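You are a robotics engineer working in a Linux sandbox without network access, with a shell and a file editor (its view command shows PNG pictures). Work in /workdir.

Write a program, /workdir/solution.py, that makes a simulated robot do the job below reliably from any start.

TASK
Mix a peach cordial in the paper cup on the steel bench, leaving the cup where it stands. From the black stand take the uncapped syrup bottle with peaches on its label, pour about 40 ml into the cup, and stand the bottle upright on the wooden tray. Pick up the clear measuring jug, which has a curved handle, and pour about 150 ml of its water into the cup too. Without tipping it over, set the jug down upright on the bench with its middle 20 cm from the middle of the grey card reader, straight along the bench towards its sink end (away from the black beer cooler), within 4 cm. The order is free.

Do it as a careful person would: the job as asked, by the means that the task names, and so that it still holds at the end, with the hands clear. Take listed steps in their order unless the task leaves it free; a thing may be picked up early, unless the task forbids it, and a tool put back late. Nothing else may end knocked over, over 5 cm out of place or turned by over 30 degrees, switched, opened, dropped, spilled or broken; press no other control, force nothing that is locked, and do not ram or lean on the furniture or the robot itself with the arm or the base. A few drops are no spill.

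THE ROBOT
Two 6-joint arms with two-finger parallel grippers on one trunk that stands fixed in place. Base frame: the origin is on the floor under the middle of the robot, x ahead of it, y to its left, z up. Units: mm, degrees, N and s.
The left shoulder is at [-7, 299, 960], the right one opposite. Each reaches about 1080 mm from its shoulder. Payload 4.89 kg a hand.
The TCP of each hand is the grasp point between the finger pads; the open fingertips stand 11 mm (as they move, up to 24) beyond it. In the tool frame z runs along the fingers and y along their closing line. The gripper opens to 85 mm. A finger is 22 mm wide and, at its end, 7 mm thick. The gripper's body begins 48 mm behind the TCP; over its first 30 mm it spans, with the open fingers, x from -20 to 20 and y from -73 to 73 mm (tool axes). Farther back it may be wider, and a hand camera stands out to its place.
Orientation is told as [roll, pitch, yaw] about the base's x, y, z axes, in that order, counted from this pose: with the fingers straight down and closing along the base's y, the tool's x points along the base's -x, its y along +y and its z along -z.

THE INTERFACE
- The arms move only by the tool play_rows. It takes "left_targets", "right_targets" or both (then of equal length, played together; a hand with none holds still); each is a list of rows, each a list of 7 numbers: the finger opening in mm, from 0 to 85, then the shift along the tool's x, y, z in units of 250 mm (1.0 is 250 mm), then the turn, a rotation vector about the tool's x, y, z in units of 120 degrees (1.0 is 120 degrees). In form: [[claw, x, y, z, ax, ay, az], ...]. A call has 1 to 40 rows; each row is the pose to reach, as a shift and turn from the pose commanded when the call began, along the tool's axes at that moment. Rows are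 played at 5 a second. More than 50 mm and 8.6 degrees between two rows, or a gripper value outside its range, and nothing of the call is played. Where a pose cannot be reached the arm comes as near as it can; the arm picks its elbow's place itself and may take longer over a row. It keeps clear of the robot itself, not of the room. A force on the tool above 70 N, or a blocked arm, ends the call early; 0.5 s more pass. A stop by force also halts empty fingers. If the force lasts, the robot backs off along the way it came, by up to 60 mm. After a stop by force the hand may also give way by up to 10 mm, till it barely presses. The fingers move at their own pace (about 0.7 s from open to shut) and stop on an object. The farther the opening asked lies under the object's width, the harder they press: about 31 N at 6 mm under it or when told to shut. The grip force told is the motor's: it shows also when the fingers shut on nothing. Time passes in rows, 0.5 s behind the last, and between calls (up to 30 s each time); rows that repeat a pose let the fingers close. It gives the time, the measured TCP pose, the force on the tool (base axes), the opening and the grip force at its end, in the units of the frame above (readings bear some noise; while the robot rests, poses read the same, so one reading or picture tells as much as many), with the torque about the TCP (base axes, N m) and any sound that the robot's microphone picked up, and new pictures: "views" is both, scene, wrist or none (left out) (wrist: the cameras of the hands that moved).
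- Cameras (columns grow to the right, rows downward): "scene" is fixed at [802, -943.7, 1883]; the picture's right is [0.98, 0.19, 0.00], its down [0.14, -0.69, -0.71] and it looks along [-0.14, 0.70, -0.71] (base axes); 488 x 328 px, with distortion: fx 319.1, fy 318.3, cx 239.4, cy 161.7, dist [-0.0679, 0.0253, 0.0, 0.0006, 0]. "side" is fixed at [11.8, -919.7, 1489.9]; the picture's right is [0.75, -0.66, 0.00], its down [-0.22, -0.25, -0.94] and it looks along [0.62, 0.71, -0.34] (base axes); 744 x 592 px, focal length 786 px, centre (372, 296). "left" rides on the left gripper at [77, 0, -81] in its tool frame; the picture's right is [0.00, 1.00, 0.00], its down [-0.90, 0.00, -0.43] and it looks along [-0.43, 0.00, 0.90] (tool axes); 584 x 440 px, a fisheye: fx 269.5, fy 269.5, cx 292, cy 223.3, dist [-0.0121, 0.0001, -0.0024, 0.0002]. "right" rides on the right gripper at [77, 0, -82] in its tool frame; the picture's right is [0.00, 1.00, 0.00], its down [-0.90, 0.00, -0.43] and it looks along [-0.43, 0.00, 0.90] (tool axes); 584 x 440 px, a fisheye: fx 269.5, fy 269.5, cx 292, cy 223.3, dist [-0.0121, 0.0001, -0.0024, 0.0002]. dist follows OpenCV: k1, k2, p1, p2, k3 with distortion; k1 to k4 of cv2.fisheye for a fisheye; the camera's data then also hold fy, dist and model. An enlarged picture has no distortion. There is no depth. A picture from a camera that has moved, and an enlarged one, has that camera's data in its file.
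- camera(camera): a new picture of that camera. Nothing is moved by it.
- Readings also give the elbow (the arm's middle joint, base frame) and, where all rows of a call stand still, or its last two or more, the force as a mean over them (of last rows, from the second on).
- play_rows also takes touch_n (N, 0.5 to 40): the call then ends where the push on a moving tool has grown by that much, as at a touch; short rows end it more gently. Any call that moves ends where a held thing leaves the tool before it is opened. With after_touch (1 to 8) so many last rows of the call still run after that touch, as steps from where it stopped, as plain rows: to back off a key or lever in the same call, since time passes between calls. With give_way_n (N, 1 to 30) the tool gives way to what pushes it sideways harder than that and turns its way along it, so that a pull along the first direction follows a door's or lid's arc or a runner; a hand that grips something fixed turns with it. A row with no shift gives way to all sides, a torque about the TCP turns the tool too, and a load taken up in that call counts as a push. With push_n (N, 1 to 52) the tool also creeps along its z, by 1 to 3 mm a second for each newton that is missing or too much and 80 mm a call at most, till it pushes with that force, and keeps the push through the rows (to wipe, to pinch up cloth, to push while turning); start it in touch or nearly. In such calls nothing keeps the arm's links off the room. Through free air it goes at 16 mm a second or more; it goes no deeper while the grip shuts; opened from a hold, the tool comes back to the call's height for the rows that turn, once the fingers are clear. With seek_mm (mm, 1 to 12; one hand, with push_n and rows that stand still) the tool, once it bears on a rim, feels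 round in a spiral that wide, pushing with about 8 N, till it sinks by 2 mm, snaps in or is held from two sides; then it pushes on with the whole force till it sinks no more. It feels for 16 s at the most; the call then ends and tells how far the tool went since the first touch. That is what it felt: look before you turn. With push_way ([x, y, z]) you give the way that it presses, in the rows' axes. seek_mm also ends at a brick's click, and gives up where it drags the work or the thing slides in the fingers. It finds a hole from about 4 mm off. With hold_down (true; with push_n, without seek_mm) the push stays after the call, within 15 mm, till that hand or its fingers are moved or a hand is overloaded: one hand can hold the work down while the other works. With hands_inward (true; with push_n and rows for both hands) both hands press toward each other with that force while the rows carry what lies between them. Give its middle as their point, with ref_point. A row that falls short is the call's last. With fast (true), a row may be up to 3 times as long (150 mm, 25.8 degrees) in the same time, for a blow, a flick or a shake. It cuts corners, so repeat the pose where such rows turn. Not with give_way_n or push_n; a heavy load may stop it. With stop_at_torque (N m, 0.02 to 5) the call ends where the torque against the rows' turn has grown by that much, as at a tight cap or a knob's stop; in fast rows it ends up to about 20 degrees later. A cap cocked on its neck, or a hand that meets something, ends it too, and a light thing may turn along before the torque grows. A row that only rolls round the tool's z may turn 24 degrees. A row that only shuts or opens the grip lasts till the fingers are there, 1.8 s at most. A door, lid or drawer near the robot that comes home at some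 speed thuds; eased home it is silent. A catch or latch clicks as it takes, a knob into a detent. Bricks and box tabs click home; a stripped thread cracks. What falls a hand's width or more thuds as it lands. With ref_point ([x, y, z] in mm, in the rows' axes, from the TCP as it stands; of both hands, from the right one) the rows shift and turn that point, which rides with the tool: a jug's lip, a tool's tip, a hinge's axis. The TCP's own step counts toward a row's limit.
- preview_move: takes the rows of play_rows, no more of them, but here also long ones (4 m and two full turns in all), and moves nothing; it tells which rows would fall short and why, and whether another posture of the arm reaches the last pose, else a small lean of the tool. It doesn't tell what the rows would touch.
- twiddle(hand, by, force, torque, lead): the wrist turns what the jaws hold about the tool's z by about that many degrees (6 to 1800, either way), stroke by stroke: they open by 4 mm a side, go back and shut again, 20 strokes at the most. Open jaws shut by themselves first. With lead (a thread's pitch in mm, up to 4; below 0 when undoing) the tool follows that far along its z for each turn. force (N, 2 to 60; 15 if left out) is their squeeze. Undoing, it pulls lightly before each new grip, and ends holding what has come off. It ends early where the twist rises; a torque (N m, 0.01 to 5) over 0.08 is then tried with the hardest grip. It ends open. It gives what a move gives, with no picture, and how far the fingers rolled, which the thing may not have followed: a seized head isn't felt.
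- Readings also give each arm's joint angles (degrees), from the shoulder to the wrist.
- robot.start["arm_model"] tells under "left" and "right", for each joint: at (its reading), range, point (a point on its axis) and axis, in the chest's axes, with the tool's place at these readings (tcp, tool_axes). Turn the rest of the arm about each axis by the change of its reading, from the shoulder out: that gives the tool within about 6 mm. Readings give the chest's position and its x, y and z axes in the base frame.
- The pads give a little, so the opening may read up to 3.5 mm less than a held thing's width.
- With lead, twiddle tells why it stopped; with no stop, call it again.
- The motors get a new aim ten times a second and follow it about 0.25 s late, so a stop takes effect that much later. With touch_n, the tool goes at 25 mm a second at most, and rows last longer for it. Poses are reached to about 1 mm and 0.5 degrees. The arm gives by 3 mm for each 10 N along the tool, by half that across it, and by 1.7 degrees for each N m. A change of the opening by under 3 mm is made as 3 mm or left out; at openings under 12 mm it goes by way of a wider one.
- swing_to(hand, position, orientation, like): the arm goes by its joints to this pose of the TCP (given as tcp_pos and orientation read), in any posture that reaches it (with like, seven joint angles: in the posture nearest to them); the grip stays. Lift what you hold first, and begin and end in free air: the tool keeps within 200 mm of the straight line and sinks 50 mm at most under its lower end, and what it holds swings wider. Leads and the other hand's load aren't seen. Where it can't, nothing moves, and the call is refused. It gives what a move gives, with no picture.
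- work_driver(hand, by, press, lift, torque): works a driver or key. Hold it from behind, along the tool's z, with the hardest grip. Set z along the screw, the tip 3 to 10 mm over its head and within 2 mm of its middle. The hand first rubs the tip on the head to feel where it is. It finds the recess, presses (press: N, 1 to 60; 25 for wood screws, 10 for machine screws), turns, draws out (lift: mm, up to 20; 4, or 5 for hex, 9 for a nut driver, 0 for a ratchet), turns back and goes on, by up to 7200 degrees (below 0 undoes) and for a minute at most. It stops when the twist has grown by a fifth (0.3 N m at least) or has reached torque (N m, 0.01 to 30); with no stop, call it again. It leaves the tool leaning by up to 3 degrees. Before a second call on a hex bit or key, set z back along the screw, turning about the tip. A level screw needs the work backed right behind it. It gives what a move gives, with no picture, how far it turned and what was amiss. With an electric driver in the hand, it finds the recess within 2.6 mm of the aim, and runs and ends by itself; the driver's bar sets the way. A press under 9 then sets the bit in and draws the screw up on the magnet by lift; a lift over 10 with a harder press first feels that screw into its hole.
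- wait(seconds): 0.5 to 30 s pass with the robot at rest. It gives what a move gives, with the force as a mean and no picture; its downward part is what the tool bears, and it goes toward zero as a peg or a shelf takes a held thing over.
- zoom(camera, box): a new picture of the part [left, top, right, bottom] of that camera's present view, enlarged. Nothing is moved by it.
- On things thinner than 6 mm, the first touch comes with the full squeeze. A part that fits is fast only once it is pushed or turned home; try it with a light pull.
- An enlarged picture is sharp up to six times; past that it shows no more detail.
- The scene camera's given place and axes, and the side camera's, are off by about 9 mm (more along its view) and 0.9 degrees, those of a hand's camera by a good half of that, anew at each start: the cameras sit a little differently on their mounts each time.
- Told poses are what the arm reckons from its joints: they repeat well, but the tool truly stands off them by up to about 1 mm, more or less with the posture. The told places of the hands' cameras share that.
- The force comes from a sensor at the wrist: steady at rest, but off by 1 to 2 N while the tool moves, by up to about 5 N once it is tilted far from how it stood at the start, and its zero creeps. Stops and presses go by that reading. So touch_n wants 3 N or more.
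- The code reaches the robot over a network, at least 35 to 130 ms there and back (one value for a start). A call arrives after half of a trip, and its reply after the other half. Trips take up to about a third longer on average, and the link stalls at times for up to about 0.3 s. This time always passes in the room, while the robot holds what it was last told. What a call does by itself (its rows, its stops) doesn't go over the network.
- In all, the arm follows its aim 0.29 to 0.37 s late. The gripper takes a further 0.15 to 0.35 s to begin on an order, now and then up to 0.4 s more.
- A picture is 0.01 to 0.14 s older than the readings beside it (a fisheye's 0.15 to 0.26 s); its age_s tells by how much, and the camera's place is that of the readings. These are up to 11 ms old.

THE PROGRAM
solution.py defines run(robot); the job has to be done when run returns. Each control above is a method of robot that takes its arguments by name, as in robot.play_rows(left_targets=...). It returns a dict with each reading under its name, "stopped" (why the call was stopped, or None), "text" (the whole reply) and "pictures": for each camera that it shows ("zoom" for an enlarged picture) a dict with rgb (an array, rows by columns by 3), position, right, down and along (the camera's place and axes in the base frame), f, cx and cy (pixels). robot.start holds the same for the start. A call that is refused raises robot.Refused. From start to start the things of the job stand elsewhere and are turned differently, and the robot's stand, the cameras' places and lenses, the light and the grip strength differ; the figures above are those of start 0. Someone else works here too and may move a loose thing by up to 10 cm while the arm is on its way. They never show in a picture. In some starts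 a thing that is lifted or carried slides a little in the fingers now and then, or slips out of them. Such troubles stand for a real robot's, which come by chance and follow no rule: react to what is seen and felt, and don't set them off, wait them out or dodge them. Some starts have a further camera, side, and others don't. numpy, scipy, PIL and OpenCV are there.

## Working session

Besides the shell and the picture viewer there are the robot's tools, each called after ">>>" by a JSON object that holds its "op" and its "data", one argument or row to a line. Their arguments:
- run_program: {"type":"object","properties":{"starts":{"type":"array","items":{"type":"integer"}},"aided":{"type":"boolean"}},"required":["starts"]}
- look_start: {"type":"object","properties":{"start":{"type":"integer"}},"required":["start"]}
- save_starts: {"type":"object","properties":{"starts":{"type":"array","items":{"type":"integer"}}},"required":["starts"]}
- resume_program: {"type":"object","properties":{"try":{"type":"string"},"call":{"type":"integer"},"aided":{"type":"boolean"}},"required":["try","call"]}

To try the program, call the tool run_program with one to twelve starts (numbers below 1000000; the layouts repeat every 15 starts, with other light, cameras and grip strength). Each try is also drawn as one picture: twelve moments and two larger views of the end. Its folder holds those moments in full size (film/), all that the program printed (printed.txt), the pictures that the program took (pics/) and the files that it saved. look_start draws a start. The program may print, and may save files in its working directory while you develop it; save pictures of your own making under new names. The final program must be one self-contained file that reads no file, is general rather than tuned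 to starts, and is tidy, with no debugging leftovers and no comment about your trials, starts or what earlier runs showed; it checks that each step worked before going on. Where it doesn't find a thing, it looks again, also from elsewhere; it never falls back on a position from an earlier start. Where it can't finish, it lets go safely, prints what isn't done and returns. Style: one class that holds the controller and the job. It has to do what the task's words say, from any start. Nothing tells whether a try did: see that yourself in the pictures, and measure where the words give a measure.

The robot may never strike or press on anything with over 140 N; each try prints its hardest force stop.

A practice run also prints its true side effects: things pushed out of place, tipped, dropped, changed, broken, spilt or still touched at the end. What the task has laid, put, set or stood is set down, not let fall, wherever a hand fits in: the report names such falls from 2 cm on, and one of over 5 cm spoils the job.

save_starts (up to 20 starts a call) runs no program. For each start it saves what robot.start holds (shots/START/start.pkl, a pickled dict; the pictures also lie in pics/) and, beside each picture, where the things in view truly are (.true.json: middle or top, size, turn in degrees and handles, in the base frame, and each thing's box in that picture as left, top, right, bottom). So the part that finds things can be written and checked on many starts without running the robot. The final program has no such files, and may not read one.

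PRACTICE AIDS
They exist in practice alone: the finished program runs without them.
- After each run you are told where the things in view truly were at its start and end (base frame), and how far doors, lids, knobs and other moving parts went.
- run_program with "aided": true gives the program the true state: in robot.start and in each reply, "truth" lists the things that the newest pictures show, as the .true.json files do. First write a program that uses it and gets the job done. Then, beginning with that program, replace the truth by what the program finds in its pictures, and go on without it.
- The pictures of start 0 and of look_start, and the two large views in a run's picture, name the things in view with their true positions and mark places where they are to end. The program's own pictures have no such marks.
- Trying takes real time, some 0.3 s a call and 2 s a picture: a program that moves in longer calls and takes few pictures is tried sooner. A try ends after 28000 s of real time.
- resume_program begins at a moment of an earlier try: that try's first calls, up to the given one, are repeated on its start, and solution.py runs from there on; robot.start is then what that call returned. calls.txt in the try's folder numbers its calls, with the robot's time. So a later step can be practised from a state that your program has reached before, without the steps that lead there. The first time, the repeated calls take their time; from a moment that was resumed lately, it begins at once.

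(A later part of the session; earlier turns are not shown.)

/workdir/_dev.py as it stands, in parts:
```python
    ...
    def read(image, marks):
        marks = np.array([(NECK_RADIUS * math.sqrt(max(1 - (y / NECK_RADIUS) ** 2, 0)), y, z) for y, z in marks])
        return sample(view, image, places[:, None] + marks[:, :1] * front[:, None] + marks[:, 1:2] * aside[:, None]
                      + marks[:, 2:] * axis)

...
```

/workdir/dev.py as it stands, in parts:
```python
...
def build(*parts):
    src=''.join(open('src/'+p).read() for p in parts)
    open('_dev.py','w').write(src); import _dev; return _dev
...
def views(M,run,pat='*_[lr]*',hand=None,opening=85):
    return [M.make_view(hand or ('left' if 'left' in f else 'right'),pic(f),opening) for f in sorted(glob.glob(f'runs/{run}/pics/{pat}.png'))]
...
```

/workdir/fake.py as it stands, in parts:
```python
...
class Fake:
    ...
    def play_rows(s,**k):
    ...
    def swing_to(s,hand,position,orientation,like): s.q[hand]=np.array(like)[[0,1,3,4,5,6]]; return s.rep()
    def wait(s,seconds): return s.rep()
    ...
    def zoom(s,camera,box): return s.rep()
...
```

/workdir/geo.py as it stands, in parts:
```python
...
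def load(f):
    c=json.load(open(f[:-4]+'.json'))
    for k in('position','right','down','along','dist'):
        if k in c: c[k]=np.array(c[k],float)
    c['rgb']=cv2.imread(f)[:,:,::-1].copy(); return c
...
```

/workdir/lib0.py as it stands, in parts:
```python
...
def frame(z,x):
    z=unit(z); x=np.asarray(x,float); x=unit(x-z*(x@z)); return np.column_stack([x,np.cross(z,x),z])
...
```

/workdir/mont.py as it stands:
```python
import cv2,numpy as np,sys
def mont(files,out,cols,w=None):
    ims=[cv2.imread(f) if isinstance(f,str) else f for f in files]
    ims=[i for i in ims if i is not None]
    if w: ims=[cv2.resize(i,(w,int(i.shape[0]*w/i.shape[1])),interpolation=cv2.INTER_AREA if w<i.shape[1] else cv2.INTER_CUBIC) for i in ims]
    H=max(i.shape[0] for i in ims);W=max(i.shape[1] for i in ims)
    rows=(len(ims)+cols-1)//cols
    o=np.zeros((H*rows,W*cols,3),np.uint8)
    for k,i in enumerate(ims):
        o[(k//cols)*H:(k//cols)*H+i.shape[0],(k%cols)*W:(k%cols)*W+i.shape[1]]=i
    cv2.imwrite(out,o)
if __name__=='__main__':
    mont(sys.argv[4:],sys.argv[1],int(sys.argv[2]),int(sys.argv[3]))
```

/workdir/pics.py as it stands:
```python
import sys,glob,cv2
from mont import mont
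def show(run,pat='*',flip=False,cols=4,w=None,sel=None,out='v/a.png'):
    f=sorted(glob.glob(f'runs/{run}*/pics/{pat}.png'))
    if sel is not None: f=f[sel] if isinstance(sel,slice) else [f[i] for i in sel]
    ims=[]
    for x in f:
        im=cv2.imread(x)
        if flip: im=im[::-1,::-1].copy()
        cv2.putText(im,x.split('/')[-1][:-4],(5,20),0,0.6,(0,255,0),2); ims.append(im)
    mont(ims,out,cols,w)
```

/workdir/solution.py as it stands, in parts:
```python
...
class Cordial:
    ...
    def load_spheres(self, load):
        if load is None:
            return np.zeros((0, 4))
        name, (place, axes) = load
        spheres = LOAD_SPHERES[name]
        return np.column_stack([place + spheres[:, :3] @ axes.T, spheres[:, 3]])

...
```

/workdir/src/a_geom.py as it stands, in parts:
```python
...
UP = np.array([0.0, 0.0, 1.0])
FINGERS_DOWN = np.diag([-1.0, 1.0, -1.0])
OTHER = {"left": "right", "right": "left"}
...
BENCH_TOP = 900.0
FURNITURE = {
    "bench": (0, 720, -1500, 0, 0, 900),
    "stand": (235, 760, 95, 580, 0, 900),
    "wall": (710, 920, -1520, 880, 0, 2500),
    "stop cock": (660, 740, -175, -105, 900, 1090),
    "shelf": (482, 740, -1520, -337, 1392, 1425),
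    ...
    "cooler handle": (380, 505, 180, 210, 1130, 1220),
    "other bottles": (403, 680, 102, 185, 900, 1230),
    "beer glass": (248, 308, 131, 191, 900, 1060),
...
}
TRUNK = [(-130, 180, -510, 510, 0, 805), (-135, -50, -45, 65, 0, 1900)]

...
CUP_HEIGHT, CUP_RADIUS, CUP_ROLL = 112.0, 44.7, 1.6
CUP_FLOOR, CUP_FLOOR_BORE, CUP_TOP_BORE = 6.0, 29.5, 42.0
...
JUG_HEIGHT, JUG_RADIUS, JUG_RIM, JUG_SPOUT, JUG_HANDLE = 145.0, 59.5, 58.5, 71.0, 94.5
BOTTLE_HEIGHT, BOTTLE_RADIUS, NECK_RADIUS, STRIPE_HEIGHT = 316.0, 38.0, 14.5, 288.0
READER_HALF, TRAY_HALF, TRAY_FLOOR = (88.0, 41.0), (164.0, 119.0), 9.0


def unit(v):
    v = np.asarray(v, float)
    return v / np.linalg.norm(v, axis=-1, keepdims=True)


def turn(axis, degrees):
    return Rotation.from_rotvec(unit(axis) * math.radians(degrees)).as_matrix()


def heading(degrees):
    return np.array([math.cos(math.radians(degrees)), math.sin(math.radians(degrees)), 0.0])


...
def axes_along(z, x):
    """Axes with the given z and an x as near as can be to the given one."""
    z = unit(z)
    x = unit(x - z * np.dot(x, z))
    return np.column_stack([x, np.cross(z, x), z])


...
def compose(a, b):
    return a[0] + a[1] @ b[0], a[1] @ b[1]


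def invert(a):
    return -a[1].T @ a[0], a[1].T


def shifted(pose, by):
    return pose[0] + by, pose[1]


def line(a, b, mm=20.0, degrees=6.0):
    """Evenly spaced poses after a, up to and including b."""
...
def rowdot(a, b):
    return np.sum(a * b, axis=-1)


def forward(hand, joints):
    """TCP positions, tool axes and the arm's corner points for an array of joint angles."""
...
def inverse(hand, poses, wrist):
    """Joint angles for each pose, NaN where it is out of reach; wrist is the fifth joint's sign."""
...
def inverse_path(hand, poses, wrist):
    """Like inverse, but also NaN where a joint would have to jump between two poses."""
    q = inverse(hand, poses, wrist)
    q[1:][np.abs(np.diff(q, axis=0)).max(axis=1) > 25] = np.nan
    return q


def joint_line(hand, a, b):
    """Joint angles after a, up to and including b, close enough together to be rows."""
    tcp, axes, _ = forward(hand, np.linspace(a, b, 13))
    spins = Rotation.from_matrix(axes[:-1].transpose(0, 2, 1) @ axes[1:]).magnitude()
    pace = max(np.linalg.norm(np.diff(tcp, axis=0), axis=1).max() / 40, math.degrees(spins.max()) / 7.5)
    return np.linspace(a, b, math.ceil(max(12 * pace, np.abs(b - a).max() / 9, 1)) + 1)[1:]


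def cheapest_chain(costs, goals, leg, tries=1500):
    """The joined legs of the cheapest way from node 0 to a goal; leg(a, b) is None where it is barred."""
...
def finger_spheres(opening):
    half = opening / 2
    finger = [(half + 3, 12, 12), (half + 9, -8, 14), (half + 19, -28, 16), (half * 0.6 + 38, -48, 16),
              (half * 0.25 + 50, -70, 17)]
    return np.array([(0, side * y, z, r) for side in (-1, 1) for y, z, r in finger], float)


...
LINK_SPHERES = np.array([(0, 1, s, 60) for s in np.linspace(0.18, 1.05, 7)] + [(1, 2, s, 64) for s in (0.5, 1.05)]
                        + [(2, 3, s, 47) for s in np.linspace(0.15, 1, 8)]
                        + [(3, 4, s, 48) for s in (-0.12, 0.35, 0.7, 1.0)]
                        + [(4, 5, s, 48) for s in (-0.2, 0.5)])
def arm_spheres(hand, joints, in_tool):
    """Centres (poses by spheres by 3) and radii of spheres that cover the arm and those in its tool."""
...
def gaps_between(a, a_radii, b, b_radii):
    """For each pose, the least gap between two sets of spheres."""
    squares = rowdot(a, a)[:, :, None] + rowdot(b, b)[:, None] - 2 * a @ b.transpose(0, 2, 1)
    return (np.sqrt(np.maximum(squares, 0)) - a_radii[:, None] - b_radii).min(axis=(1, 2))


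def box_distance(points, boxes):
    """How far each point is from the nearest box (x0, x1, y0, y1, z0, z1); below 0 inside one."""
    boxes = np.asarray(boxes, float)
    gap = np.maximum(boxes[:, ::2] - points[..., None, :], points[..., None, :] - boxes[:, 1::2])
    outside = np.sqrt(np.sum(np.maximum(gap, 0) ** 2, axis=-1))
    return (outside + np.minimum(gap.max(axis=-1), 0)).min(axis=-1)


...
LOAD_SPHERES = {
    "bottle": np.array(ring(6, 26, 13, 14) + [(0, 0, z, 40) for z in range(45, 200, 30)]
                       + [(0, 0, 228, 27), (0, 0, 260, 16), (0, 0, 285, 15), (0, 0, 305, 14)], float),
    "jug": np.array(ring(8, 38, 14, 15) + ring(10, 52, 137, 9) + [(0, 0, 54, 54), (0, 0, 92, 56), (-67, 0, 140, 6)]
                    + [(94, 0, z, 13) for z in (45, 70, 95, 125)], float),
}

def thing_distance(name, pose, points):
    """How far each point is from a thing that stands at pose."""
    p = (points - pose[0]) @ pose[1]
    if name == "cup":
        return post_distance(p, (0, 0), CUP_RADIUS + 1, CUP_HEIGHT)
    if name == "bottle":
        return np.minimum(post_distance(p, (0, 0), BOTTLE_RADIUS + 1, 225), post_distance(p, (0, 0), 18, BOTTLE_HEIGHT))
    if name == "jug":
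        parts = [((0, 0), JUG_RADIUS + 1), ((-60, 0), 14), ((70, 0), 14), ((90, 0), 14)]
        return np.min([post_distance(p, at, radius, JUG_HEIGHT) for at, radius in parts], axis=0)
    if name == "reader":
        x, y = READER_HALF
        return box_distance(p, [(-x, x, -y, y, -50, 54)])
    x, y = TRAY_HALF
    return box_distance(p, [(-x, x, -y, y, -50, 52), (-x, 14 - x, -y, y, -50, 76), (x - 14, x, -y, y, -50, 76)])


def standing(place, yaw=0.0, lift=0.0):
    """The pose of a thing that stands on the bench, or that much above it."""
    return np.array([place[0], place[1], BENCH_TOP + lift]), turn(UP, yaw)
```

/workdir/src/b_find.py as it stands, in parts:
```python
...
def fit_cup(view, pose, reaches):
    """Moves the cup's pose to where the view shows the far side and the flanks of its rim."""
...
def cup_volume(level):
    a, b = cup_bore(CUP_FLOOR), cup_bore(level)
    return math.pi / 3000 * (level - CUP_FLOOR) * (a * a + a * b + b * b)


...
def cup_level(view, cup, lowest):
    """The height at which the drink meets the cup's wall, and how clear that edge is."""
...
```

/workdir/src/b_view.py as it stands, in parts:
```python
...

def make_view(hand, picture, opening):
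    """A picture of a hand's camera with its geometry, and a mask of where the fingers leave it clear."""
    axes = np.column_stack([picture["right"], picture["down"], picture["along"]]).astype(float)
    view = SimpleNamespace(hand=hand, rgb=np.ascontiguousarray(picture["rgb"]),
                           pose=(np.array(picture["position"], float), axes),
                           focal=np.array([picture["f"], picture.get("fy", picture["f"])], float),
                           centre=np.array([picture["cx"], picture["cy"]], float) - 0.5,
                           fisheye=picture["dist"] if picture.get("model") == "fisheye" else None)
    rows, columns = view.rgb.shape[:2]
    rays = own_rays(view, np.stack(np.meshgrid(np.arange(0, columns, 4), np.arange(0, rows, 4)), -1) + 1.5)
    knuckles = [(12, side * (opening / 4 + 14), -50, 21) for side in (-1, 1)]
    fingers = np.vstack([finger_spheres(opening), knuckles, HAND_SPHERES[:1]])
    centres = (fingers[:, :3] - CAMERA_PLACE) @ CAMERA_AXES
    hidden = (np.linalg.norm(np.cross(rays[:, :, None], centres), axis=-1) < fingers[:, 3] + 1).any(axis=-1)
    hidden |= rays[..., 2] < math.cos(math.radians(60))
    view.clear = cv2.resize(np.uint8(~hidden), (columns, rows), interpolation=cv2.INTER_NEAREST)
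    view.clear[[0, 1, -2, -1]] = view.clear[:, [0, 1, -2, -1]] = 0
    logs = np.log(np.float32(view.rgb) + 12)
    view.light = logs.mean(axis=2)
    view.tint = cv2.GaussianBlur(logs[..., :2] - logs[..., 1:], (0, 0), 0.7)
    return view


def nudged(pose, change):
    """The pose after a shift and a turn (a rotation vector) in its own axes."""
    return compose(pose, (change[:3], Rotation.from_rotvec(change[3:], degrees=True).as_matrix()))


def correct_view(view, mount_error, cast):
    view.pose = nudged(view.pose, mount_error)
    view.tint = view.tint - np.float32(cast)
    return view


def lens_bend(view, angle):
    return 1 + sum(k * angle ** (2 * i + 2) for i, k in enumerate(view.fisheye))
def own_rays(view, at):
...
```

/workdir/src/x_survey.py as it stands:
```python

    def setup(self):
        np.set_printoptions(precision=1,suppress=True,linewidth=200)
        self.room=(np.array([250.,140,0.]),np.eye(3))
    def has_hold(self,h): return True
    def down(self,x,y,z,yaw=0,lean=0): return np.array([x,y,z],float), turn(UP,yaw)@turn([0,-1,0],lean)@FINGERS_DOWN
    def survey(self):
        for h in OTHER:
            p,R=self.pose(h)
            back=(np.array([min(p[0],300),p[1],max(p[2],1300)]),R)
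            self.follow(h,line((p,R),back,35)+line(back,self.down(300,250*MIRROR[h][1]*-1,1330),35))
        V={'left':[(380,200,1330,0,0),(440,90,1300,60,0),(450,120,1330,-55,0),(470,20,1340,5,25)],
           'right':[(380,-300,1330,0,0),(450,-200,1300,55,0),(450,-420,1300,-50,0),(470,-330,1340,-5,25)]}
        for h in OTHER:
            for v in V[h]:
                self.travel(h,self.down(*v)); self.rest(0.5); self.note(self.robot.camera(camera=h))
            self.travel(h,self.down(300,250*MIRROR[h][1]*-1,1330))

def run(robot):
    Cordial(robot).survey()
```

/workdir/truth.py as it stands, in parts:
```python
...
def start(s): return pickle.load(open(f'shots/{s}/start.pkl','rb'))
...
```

View /workdir/v/a.png

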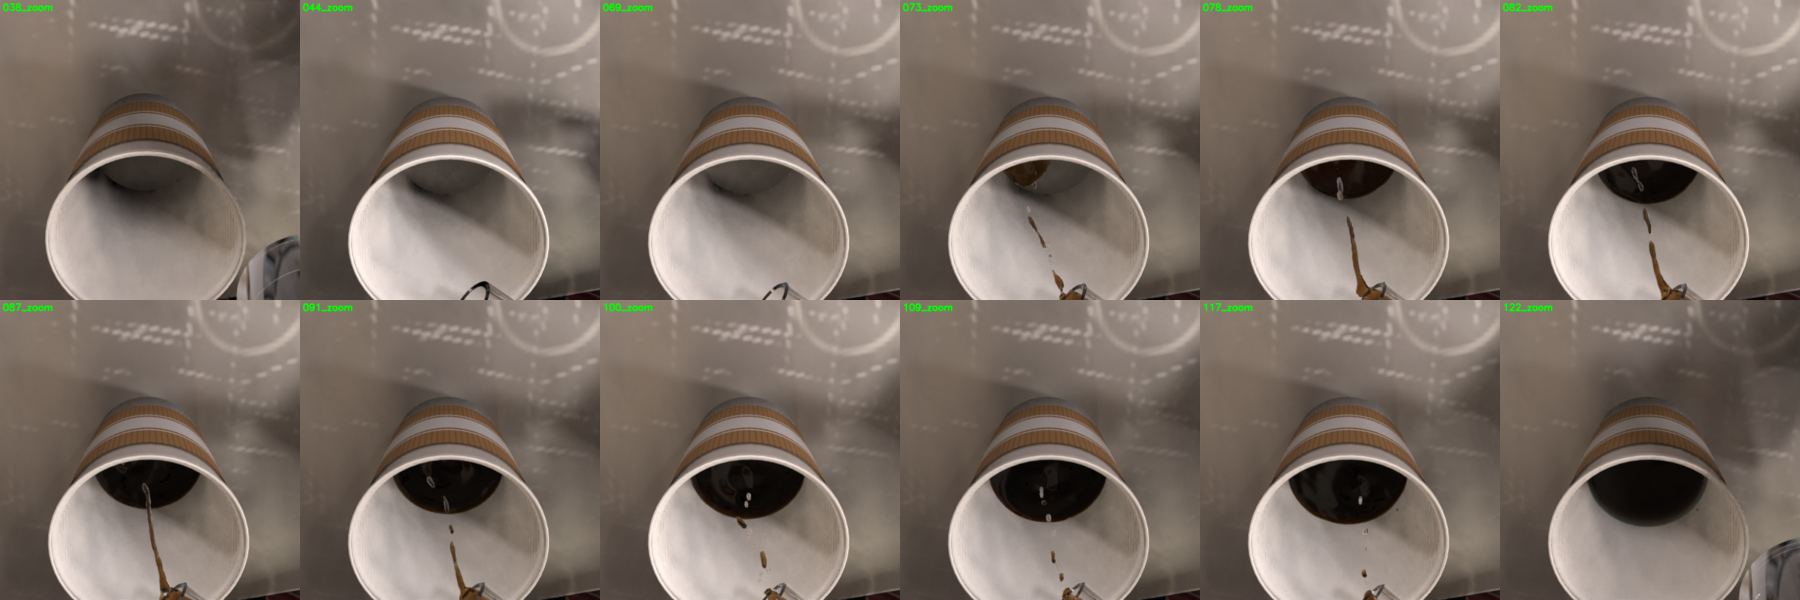

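```bash
cd /workdir; cat > t3.py <<'E'
from dev import *
M=build('a_geom.py','b_view.py','b_find.py')
fs=sorted(glob.glob('runs/008_start0/pics/*zoom.png'))
calls=[l.split() for l in open('runs/008_start0/calls.txt')]
ts=[float(c[1]) for c in calls if c[3]=='zoom']
print(json.load(open(fs[0][:-4]+'.json')))
V=views(M,'008_start0','*zoom',hand='left')
cup=M.standing([699,121])
for v,t,f in zip(V,ts,fs):
    c,s=M.fit_cup(v,cup,(8,4,2))
    l,q=M.cup_level(v,c,-5)
    print(f[-12:],t,c[0][:2],round(s,2),round(l,1),round(q,2),round(M.cup_volume(l),1))
E
python t3.py
```

```text
{'position': [666.3, -55.7, 1308.7], 'right': [-0.9803, 0.1969, 0.0092], 'down': [0.1823, 0.8874, 0.4233], 'along': [0.0752, 0.4167, -0.9059], 'f': 1536.0, 'cx': 291.8, 'cy': 293.7, 'age_s': 0.237}
038_zoom.png 73.7 [701.3 124.3] 0.49 11.2 0.52 14.4
044_zoom.png 81.9 [700.6 126.7] 0.48 14.6 0.51 24.2
046_zoom.png 83.5 [700.6 126.7] 0.48 14.5 0.51 23.9
048_zoom.png 84.5 [700.6 126.7] 0.49 14.5 0.51 24.0
051_zoom.png 86.1 [700.6 126.7] 0.52 14.8 0.5 24.8
053_zoom.png 87.1 [700.6 126.7] 0.51 14.9 0.5 25.2
055_zoom.png 88.7 [700.6 126.7] 0.51 14.8 0.5 24.9
057_zoom.png 89.8 [700.6 126.7] 0.51 14.6 0.49 24.4
060_zoom.png 91.4 [700.6 126.7] 0.51 14.7 0.49 24.6
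062_zoom.png 92.4 [700.6 126.7] 0.51 14.6 0.49 24.4
064_zoom.png 94.0 [700.6 126.7] 0.51 14.8 0.5 24.8
066_zoom.png 95.0 [700.6 126.7] 0.52 14.9 0.49 25.3
069_zoom.png 96.6 [700.6 126.7] 0.52 15.0 0.49 25.4
071_zoom.png 97.6 [700.6 126.7] 0.52 14.8 0.49 24.9
073_zoom.png 99.2 [700.6 126.7] 0.52 14.9 0.5 25.2
075_zoom.png 100.2 [700.6 126.7] 0.52 7.4 0.7 4.0
078_zoom.png 101.8 [700.6 126.7] 0.52 10.7 0.87 13.0
080_zoom.png 103.0 [700.7 126.7] 0.53 12.7 0.92 18.9
082_zoom.png 104.6 [700.7 126.8] 0.52 15.6 0.99 27.3
084_zoom.png 105.6 [700.6 126.7] 0.53 17.1 0.95 31.6
087_zoom.png 107.2 [700.6 126.7] 0.53 20.4 0.98 41.7
089_zoom.png 108.2 [700.6 126.7] 0.52 21.6 0.98 45.4
091_zoom.png 109.9 [700.6 126.7] 0.53 25.2 0.99 56.7
093_zoom.png 110.8 [700.7 126.8] 0.53 25.2 0.99 56.5
095_zoom.png 112.5 [700.6 126.7] 0.53 27.5 0.97 64.0
098_zoom.png 113.5 [700.6 126.7] 0.53 28.2 0.99 66.2
100_zoom.png 115.1 [700.6 126.7] 0.53 29.8 0.99 71.6
102_zoom.png 116.1 [700.6 126.8] 0.53 30.2 0.97 72.6
104_zoom.png 117.7 [700.7 126.8] 0.53 31.5 0.98 77.0
106_zoom.png 118.7 [700.6 126.8] 0.52 31.5 0.98 77.1
109_zoom.png 120.3 [700.7 126.8] 0.53 32.8 0.96 81.4
111_zoom.png 121.3 [700.5 126.7] 0.53 33.0 0.93 82.0
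113_zoom.png 122.9 [700.6 126.7] 0.53 33.8 0.99 84.9
115_zoom.png 123.9 [700.6 126.8] 0.52 34.0 0.99 85.5
117_zoom.png 125.5 [700.7 126.8] 0.53 34.8 0.99 88.1
122_zoom.png 135.1 [700.7 126.7] 0.48 37.0 0.98 95.8
```

```bash
cd /workdir; cat > t3.py <<'E'
import numpy as np
def kept(zs,rs,lip,tilt):
    z=np.arange(zs[0],zs[-1],0.5); r=np.interp(z,zs,rs); a=np.radians(tilt)
    # x toward pour; height = z cos a - x sin a <= lip
    h=lip[1]*np.cos(a)-lip[0]*np.sin(a); x0=np.clip((z*np.cos(a)-h)/np.sin(a)/r,-1,1)
    return (r*r*(np.arccos(x0)-x0*np.sqrt(1-x0*x0))).sum()*0.5/1000
for t in (50,60,70,75,80,84,88,90,92,94,96,97,98,100,103,107,110,115): print(t,round(kept([8,195,250,316],[35,35,11,10],(10,316),t)),end='; ')
print()
for lipx in (57,69):
  for t in (10,20,30,35,40,45,50,55,58,61,65,70,77,80,85): print(t,round(kept([4,145],[50,57],(lipx,145),t)),end='; ')
  print()
E
python t3.py; python -c "
from pics import show
show('010','*zoom*',cols=6,w=300,sel=[0,2,4,5,6,8,10,12,15,18,20,21])"
```

```text
50 839; 60 838; 70 834; 75 810; 80 731; 84 573; 88 362; 90 257; 92 159; 94 77; 96 28; 97 16; 98 8; 100 1; 103 0; 107 0; 110 0; 115 0; 
10 1170; 20 1066; 30 950; 35 885; 40 812; 45 731; 50 636; 55 523; 58 453; 61 385; 65 300; 70 205; 77 94; 80 56; 85 9; 
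10 1149; 20 1023; 30 883; 35 805; 40 719; 45 621; 50 507; 55 385; 58 315; 61 251; 65 175; 70 96; 77 20; 80 4; 85 0; 
```

View /workdir/v/a.png

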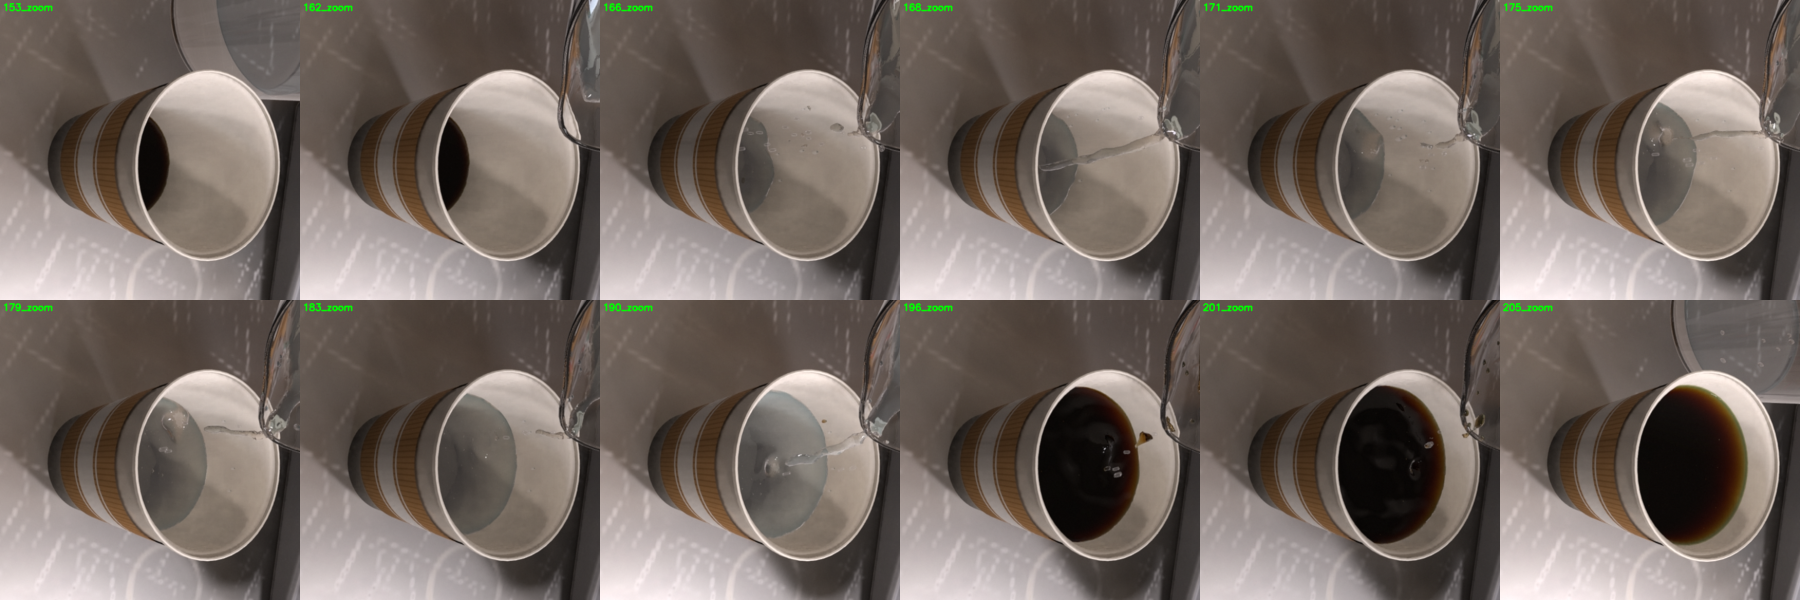

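```bash
cd /workdir; cp -r src v/src_old; python - <<'E'
import re
def sub(f,a,b,n=1):
    s=open('src/'+f).read(); assert s.count(a)>=1,(f,a); open('src/'+f,'w').write(s.replace(a,b) if n==0 else s.replace(a,b,n))
sub('a_geom.py','"other bottles": (403, 680, 102, 185, 900, 1230)','"bottles": (318, 680, 102, 185, 900, 1230)')
sub('a_geom.py','(164.0, 119.0), 9.0\n','''(174.0, 129.0), 9.0

SYRUP_ML, WATER_ML, JUG_FROM_READER = 40.0, 150.0, 200.0
LIFT = 30.0
''')
sub('a_geom.py','''    return box_distance(p, [(-x, x, -y, y, -50, 52), (-x, 14 - x, -y, y, -50, 76), (x - 14, x, -y, y, -50, 76)])''',
'''    return box_distance(p, [(-x, x, -y, 12 - y, -50, 52), (-x, x, y - 12, y, -50, 52),
                            (-x, 12 - x, -y, y, -50, 80), (x - 12, x, -y, y, -50, 80)])''')
open('src/a_geom.py','a').write('''

# ---- Grips and pouring poses

def make_grip(thing, hand, wrist, opening, widths, place, axes, stations):
    """A way to hold a thing: the tool at place and axes in the thing's frame.

    The fingers come in at the opening, by way of the stations (back, up), and shut to within the widths.
    """
    return SimpleNamespace(thing=thing, hand=hand, wrist=wrist, opening=opening, widths=widths, stations=stations,
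                           in_tool=invert((np.array(place, float), axes)))


def neck_grip(lean):
    """From above at a slant, with the camera underneath."""
    axes = axes_along(turn([0, 1, 0], lean) @ heading(0), -UP)
    return make_grip("bottle", "left", 1, 65, (24, 38), (0, 0, 285), axes, [(130, 110), (65, 30)])


def body_grip():
    axes = axes_along(turn([0, 1, 0], 8) @ heading(0), UP)
    return make_grip("bottle", "right", -1, 85, (66, 80), (-3, 0, 140), axes, [(135, 110), (66, 55)])


def handle_grip(side):
    """From the side, with one finger between the handle's bar and the jug."""
    axes = axes_along(turn(UP, 90 * side) @ turn([0, 1, 0], 30) @ heading(0), UP)
    place = [JUG_HANDLE + 1.5, 0, 80] - 7 * axes[:, 2]
    return make_grip("jug", "right", 1, 24, (5, 17), place, axes, [(85, 90), (60, 0)])


def tool_for(grip, pose):
    """The tool's pose when the thing in its grip is at pose."""
    return compose(pose, invert(grip.in_tool))


def way_in(grip, pose):
    """The tool's poses at the grip's stations and, last, at the thing."""
    tool = tool_for(grip, pose)
    ahead = unit(tool[1][:, 2] * [1, 1, 0])
    return [shifted(tool, up * UP - back * ahead) for back, up in grip.stations] + [tool]


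def pour_pose(name, cup, way, spin, tilt):
    """The pose of a vessel that is tilted towards the heading way, with its lip over the cup."""
    axes = turn(heading(way + 90), tilt) @ turn(UP, way + spin)
    if name == "jug":
        lip, foot, short, gap = np.array([-JUG_SPOUT, 0, JUG_HEIGHT]), 52.0, 16.0, 22.0
    else:
        lip, foot, short, gap = turn(UP, -spin) @ [NECK_RADIUS - 2, 0, BOTTLE_HEIGHT], BOTTLE_RADIUS, 12.0, 24.0
    a = math.radians(tilt)
    under = lip[2] * math.cos(a) + (foot - math.hypot(*lip[:2])) * math.sin(a)
    height = max(CUP_HEIGHT + gap, under + LIFT + min(tilt, 15))
    back = short + max(0.0, 40 - tilt) * (2.2 if name == "bottle" else 0.7)
    return cup[0] + height * UP - back * heading(way) - axes @ lip, axes


NECK_GRIPS = [neck_grip(30), neck_grip(42), neck_grip(20)]
BODY_GRIP = body_grip()
HANDLE_GRIPS = [handle_grip(1), handle_grip(-1)]

# How to look at a thing: the height of its mark, the mm to show around that, the slants to look from,
# and the least score that counts as a sighting.
SIGHTS = {
    "cup": SimpleNamespace(height=65, size=85, slants=(30, 48), score=0.35),
    "jug": SimpleNamespace(height=140, size=100, slants=(12, 40), score=0.25),
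    "bottle": SimpleNamespace(height=STRIPE_HEIGHT, size=35, slants=(48, 65), score=0.28),
    "reader": SimpleNamespace(height=30, size=115, slants=(8, 40), score=0.5),
    "tray": SimpleNamespace(height=30, size=330, slants=(10, 55), score=0.7),
}

# How to pour: the tilt that is still dry (for no weight, and less per N), the greatest tilt, the greatest step,
# the ml still to come for each degree of a step, and the ml that may be missing in the end.
POURING = {
    "bottle": SimpleNamespace(dry=(100.0, 1.6), most=112.0, step=0.7, ml_per_degree=55.0, slack=2.5),
    "jug": SimpleNamespace(dry=(77.0, 4.7), most=85.0, step=1.0, ml_per_degree=60.0, slack=5.0),
}
''')

s=open('src/b_view.py').read()
a=s.index('def make_view'); b=s.index('    view.clear = cv2.resize')
s=s[:a]+'''def make_lens(picture):
    axes = np.column_stack([picture["right"], picture["down"], picture["along"]]).astype(float)
    return SimpleNamespace(pose=(np.array(picture["position"], float), axes),
                           focal=np.array([picture["f"], picture.get("fy", picture["f"])], float),
                           centre=np.array([picture["cx"], picture["cy"]], float) - 0.5,
                           fisheye=picture["dist"] if picture.get("model") == "fisheye" else None)


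def make_view(hand, picture, centres, radii):
    """A picture of a hand's camera with its geometry, and a mask of where the given spheres leave it clear."""
    view = make_lens(picture)
    view.hand, view.rgb = hand, np.ascontiguousarray(picture["rgb"])
    rows, columns = view.rgb.shape[:2]
    rays = own_rays(view, np.stack(np.meshgrid(np.arange(0, columns, 4), np.arange(0, rows, 4)), -1) + 1.5)
    centres = (centres - view.pose[0]) @ view.pose[1]
    hidden = (rays @ centres.T > np.sqrt(np.maximum(rowdot(centres, centres) - radii ** 2, 0))).any(axis=-1)
    hidden |= rays[..., 2] < math.cos(math.radians(60))
'''+s[b:]
s=s.replace('''def correct_view(view, mount_error, cast):
    view.pose = nudged(view.pose, mount_error)
    view.tint = view.tint - np.float32(cast)
    return view


''','''def correct_view(view, mount, error, cast):
    """Takes the error of the camera's mount and its colour cast out of a view."""
    view.pose = compose(nudged(mount, error), compose(invert(mount), view.pose))
    view.tint = view.tint - np.float32(cast)


''')
open('src/b_view.py','w').write(s)
E
cat > src/c_motion.py <<'E'


class Cordial:
    """The controller and the job. A step that can't go on raises RuntimeError and is tried afresh."""

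    def __init__(self, robot):
        self.robot = robot
        self.random = np.random.default_rng(1)
        self.state = dict(robot.start)
        self.aim = {hand: self.pose(hand) for hand in OTHER}
        self.opening = {hand: 85.0 for hand in OTHER}
        self.lenses = {hand: make_lens(robot.start["pictures"][hand]) for hand in OTHER}
        self.corrections = {}
        self.room = NEAREST_ROOM
        self.furniture = dict(FURNITURE)
        self.things = {}
        self.reaching = {}
        self.held = {}
        self.weight = 0.0
        self.pouring = None
        self.level = CUP_FLOOR
        self.syrup = 0.0

    # ---- Readings and plain moves

    def note(self, reply):
        self.state.update(reply)
        return reply

    def pose(self, hand):
        angles = Rotation.from_euler("xyz", self.state[hand + "_orientation"], degrees=True)
        return np.array(self.state[hand + "_tcp_pos"], float), angles.as_matrix() @ FINGERS_DOWN

    def joints(self, hand):
        return np.array(self.state[hand + "_joint angles"], float)[[0, 1, 3, 4, 5, 6]]

    def wrist(self, hand):
        return 1 if self.joints(hand)[4] > 0 else -1

    def width(self, hand):
        return self.state[hand + "_grip_width"]

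    def rest(self, seconds):
        self.note(self.robot.wait(seconds=seconds))

    def bearing_force(self, hand):
        """The downward force on the resting tool."""
        self.rest(1.0)
        return -self.state[hand + "_mean force"][2]

    def load_pose(self, hand):
        return compose(self.pose(hand), self.held[hand].in_tool)

    def has_hold(self, hand):
        least, most = self.held[hand].widths
        return least < self.width(hand) < most

    def play(self, hand, poses, opening=None, fine=False, **options):
        """Plays the poses and returns why the arm stopped early, if it did.

        Fine moves count from the last commanded pose, so that small steps add up exactly.
        """
        if opening is not None:
            self.opening[hand] = float(opening)
        for first in range(0, len(poses), 40):
            part = poses[first:first + 40]
            origin = invert(self.aim[hand] if fine else self.pose(hand))
            steps = [compose(origin, pose) for pose in part]
            rows = [[self.opening[hand], *(p / 250).tolist(),
                     *(Rotation.from_matrix(r).as_rotvec(degrees=True) / 120).tolist()] for p, r in steps]
            reply = self.note(self.robot.play_rows(**{hand + "_targets": rows}, **options))
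            self.aim[hand] = self.pose(hand) if reply["stopped"] else part[-1]
            if reply["stopped"]:
                return reply["stopped"]
        return None

    def follow(self, hand, poses, opening=None, **options):
        """Plays the poses and checks that the hand got there with what it holds."""
        stopped = self.play(hand, poses, opening, **options)
        if stopped:
            raise RuntimeError(f"the {hand} arm {stopped}")
        if hand in self.held and not self.has_hold(hand):
            raise RuntimeError(f"the {hand} hand has lost its hold")
        if np.linalg.norm(self.pose(hand)[0] - poses[-1][0]) > 10:
            raise RuntimeError(f"the {hand} arm fell short")

    def set_fingers(self, hand, opening):
        self.play(hand, [self.aim[hand]] * 5, opening, fine=True)

    # ---- Free ways

    def body(self, hand, joints=None):
        """The spheres of an arm with its load, as it stands or at each of the given joint angles."""
        in_tool = np.vstack([finger_spheres(self.width(hand)), load_spheres(self.held.get(hand))])
        centres, radii = arm_spheres(hand, self.joints(hand) if joints is None else joints, in_tool)
        return centres.reshape(-1, 3), np.tile(radii, len(centres))

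    def in_room(self, points):
        return (points - self.room[0]) @ self.room[1]

    def room_gaps(self, centres, radii, touching=(), wariness=1.0):
        """The gaps from spheres to all that stands above the bench top; those to loose things divided by wariness."""
        boxes = [box for box in self.furniture.values() if box[5] > BENCH_TOP]
        gaps = box_distance(self.in_room(centres), boxes) - radii
        for name, pose in self.things.items():
            if name not in touching:
                gaps = np.minimum(gaps, (thing_distance(name, pose, centres) - radii) / wariness)
        return gaps

    def clearances(self, hand, joints, grip=None, opening=None, other="as it stands", **how):
        """For each row of joint angles, the least gap between the arm or what it grips and anything else."""
        joints = np.atleast_2d(joints)
        result = np.full(len(joints), -math.inf)
        within = ~np.isnan(joints[:, 0])
        if not within.any():
            return result
        if opening is None:
            opening = grip.widths[1] if grip else max(self.width(hand), self.opening[hand])
        load = load_spheres(grip)
        centres, radii = arm_spheres(hand, joints[within], np.vstack([finger_spheres(opening), load]))
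        own, links = len(radii) - len(load), len(LINK_SPHERES)
        tops = [box for box in self.furniture.values() if box[5] <= BENCH_TOP]
        gaps = [self.room_gaps(centres, radii, **how).min(axis=1),
                (box_distance(self.in_room(centres[:, :own]), tops) - radii[:own]).min(axis=1),
                (box_distance(centres, TRUNK) - radii).min(axis=1),
                gaps_between(centres[:, links:], radii[links:], centres[:, :13], radii[:13]) + 15]
        other = self.body(OTHER[hand]) if isinstance(other, str) else other
        if other is not None:
            gaps.append(gaps_between(centres, radii, other[0][None], other[1]) - 10)
        result[within] = np.min(gaps, axis=0)
        return result

    def path_clearance(self, hand, poses, wrist, **how):
        joints = inverse_path(hand, poses, wrist)
        return -math.inf if np.isnan(joints).any() else self.clearances(hand, joints, **how).min()

    def route(self, hand, goal, margin, **how):
        """Poses that take the empty hand to the goal's joint angles clear of everything, or None."""
        ends, wrist = np.array([self.joints(hand), goal]), self.wrist(hand)
        at_ends = self.clearances(hand, ends, **how)

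        def leg(a, b):
            path = joint_line(hand, nodes[a], nodes[b])
            poses = list(zip(*forward(hand, path)[:2]))
            need = (at_ends - 3 + 0.6 * np.abs(path[:, None] - ends).max(axis=2)).min(axis=1)
            free = self.clearances(hand, inverse_path(hand, poses, wrist), **how) >= np.minimum(need, margin)
            return poses if free.all() else None

        backed_off = [(tcp + up * UP - back * axes[:, 2], axes) for tcp, axes in zip(*forward(hand, ends)[:2])
                      for up, back in ((90, 0), (60, 70), (0, 90), (180, 50), (260, 0))]
        others = ends[0] + (ends[1] - ends[0]) * self.random.uniform(0, 1, (200, 6))
        others += self.random.normal(0, 22, others.shape)
        vias = inverse(hand, backed_off + list(zip(*forward(hand, others)[:2])), wrist)
        nodes = np.vstack([ends, vias[self.clearances(hand, vias, **how) >= margin]])
        costs = np.linalg.norm((nodes[:, None] - nodes) * [1.5, 1.5, 1.2, 1, 0.8, 0.5], axis=2) + 10
        return cheapest_chain(costs, [1], leg, 400)

    def travel(self, hand, pose, wrist=1, opening=None):
        """Takes the empty hand to the pose, with its wrist bent the given way."""
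        goal = inverse(hand, [pose], wrist)[0]
        if np.isnan(goal).any():
            raise RuntimeError(f"the {hand} hand can't reach a pose")
        if wrist != self.wrist(hand):
            self.turn_wrist_over(hand)
        self.travel_to_joints(hand, goal, opening)

    def travel_to_joints(self, hand, goal, opening=None):
        """Keeps well away from the loose things where there is room, since someone may have moved them."""
        widest = max(self.width(hand), opening or 0)
        for margin, wariness in ((35, 3.0), (30, 2.0), (25, 1.3), (15, 1.0), (15, 1.0)):
            path = self.route(hand, goal, margin, wariness=wariness, opening=widest)
            if path:
                return self.follow(hand, path, opening)
        raise RuntimeError(f"there is no free way for the {hand} arm")

    def park(self, hand):
        if np.linalg.norm(self.pose(hand)[0] - PARKING[hand][0]) > 20:
            self.travel(hand, PARKING[hand], opening=85)

    def turn_wrist_over(self, hand):
        """Swings the fifth joint through zero, in the free air over the arm's own side."""
        sides = {1: np.array([-62.0, -28, 104, 150, 25, -80]), -1: np.array([-62.0, -28, 104, 10, -25, 60])}
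        wrist = self.wrist(hand)
        self.travel_to_joints(hand, sides[wrist])
        goal = sides[-wrist]
        tcp, axes, _ = forward(hand, goal)
        angles = Rotation.from_matrix(axes[0] @ FINGERS_DOWN).as_euler("xyz", degrees=True)
        self.note(self.robot.swing_to(hand=hand, position=tcp[0].tolist(), orientation=angles.tolist(),
                                      like=np.insert(goal, 2, 0.0).tolist()))
        self.aim[hand] = self.pose(hand)
        if self.wrist(hand) == wrist:
            raise RuntimeError(f"the {hand} wrist didn't turn over")

    def carry_path(self, grip, start, goal, margin, **how):
        """Tool poses that carry a thing upright from one pose to another, as low and direct as can be, or None."""
        spin = Rotation.from_matrix(goal[1] @ start[1].T).as_rotvec(degrees=True)[2]
        ends = np.array([[*start[0], 0], [*goal[0], spin], [*goal[0], spin - math.copysign(360, spin)]])
        upright = turn(UP, -spin) @ goal[1]

        def poses(states):
            turns = Rotation.from_rotvec(np.outer(states[:, 3], UP), degrees=True).as_matrix()
            return [tool_for(grip, pose) for pose in zip(states[:, :3], turns @ upright)]

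        def clear(states, joints):
            need = (at_ends - 3 + 0.2 * np.linalg.norm(states[:, None] - ends, axis=2)).min(axis=1)
            return self.clearances(grip.hand, joints, grip, **how) >= np.minimum(need, margin)

        def leg(a, b):
            change = nodes[b] - nodes[a]
            count = math.ceil(max(np.linalg.norm(change[:3]) / 16, abs(change[3]) / 4, 1))
            states = np.linspace(nodes[a], nodes[b], count + 1)
            path = poses(states)
            joints = inverse_path(grip.hand, path, grip.wrist)
            return path[1:] if not np.isnan(joints).any() and clear(states, joints).all() else None

        at_ends = self.clearances(grip.hand, inverse(grip.hand, poses(ends), grip.wrist), grip, **how)
        if at_ends.min() < 0:
            return None
        low = min(start[0][2], goal[0][2])
        steps = [rise * UP for rise in (30, 60, 90, 120, 160)] + [90 * heading(way) for way in range(0, 360, 20)]
        others = ends[0] + (ends[1 + (np.arange(260) % 3 == 0)] - ends[0]) * self.random.uniform(0, 1, (260, 1))
        others += self.random.normal(0, [90, 90, 0, 20], others.shape)
        others[:, 2] = low + self.random.choice([0, 0, 30, 60, 90, 120, 160], len(others))
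        vias = np.vstack([[end + [*step, 0] for end in ends for step in steps], others])
        nodes = np.vstack([ends, vias[clear(vias, inverse(grip.hand, poses(vias), grip.wrist))]])
        height = (nodes[:, None, 2] + nodes[:, 2]) / 2 - low
        costs = np.linalg.norm((nodes[:, None] - nodes) * [1, 1, 1, 1.5], axis=2) * (1 + height / 100) + 15
        path = cheapest_chain(costs, [1, 2], leg, 500)
        return path and line(tool_for(grip, start), poses(ends)[0], 10, 3) + path
E
python - <<'E'
def sub(f,a,b):
    s=open('/workdir/src/'+f).read(); assert s.count(a)==1,(f,a); open('/workdir/src/'+f,'w').write(s.replace(a,b))
sub('a_geom.py','''def thing_distance(''','''def load_spheres(grip):
    """Spheres in the tool's frame that cover the thing in a grip, if there is one."""
    if grip is None:
        return np.zeros((0, 4))
    (place, axes), spheres = grip.in_tool, LOAD_SPHERES[grip.thing]
    return np.column_stack([place + spheres[:, :3] @ axes.T, spheres[:, 3]])


def thing_distance(''')
sub('a_geom.py','''TRUNK = [''','''NEAREST_ROOM = (np.array([250.0, 140.0, 0.0]), np.eye(3))
TRUNK = [''')
sub('a_geom.py','''# ---- Grips and pouring poses
''','''# ---- Grips and poses

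def looking_down(x, y, z, yaw=0, lean=0):
    return np.array([x, y, z], float), turn(UP, yaw) @ turn([0, -1, 0], lean) @ FINGERS_DOWN

''')
sub('a_geom.py','''NECK_GRIPS = ''','''PARKING = {"left": looking_down(300, 250, 1330), "right": looking_down(300, -250, 1330)}
SURVEY = {"left": [(380, 200, 1330, 0, 0), (440, 90, 1300, 60, 0), (450, 120, 1330, -55, 0), (470, 20, 1340, 5, 25)],
          "right": [(380, -300, 1330, 0, 0), (450, -200, 1300, 55, 0), (450, -420, 1300, -50, 0),
                    (470, -330, 1340, -5, 25)]}
NECK_GRIPS = ''')
E
grep -n "250.,140" v/src_old/x_survey.py
```

```text
4:        self.room=(np.array([250.,140,0.]),np.eye(3))
```

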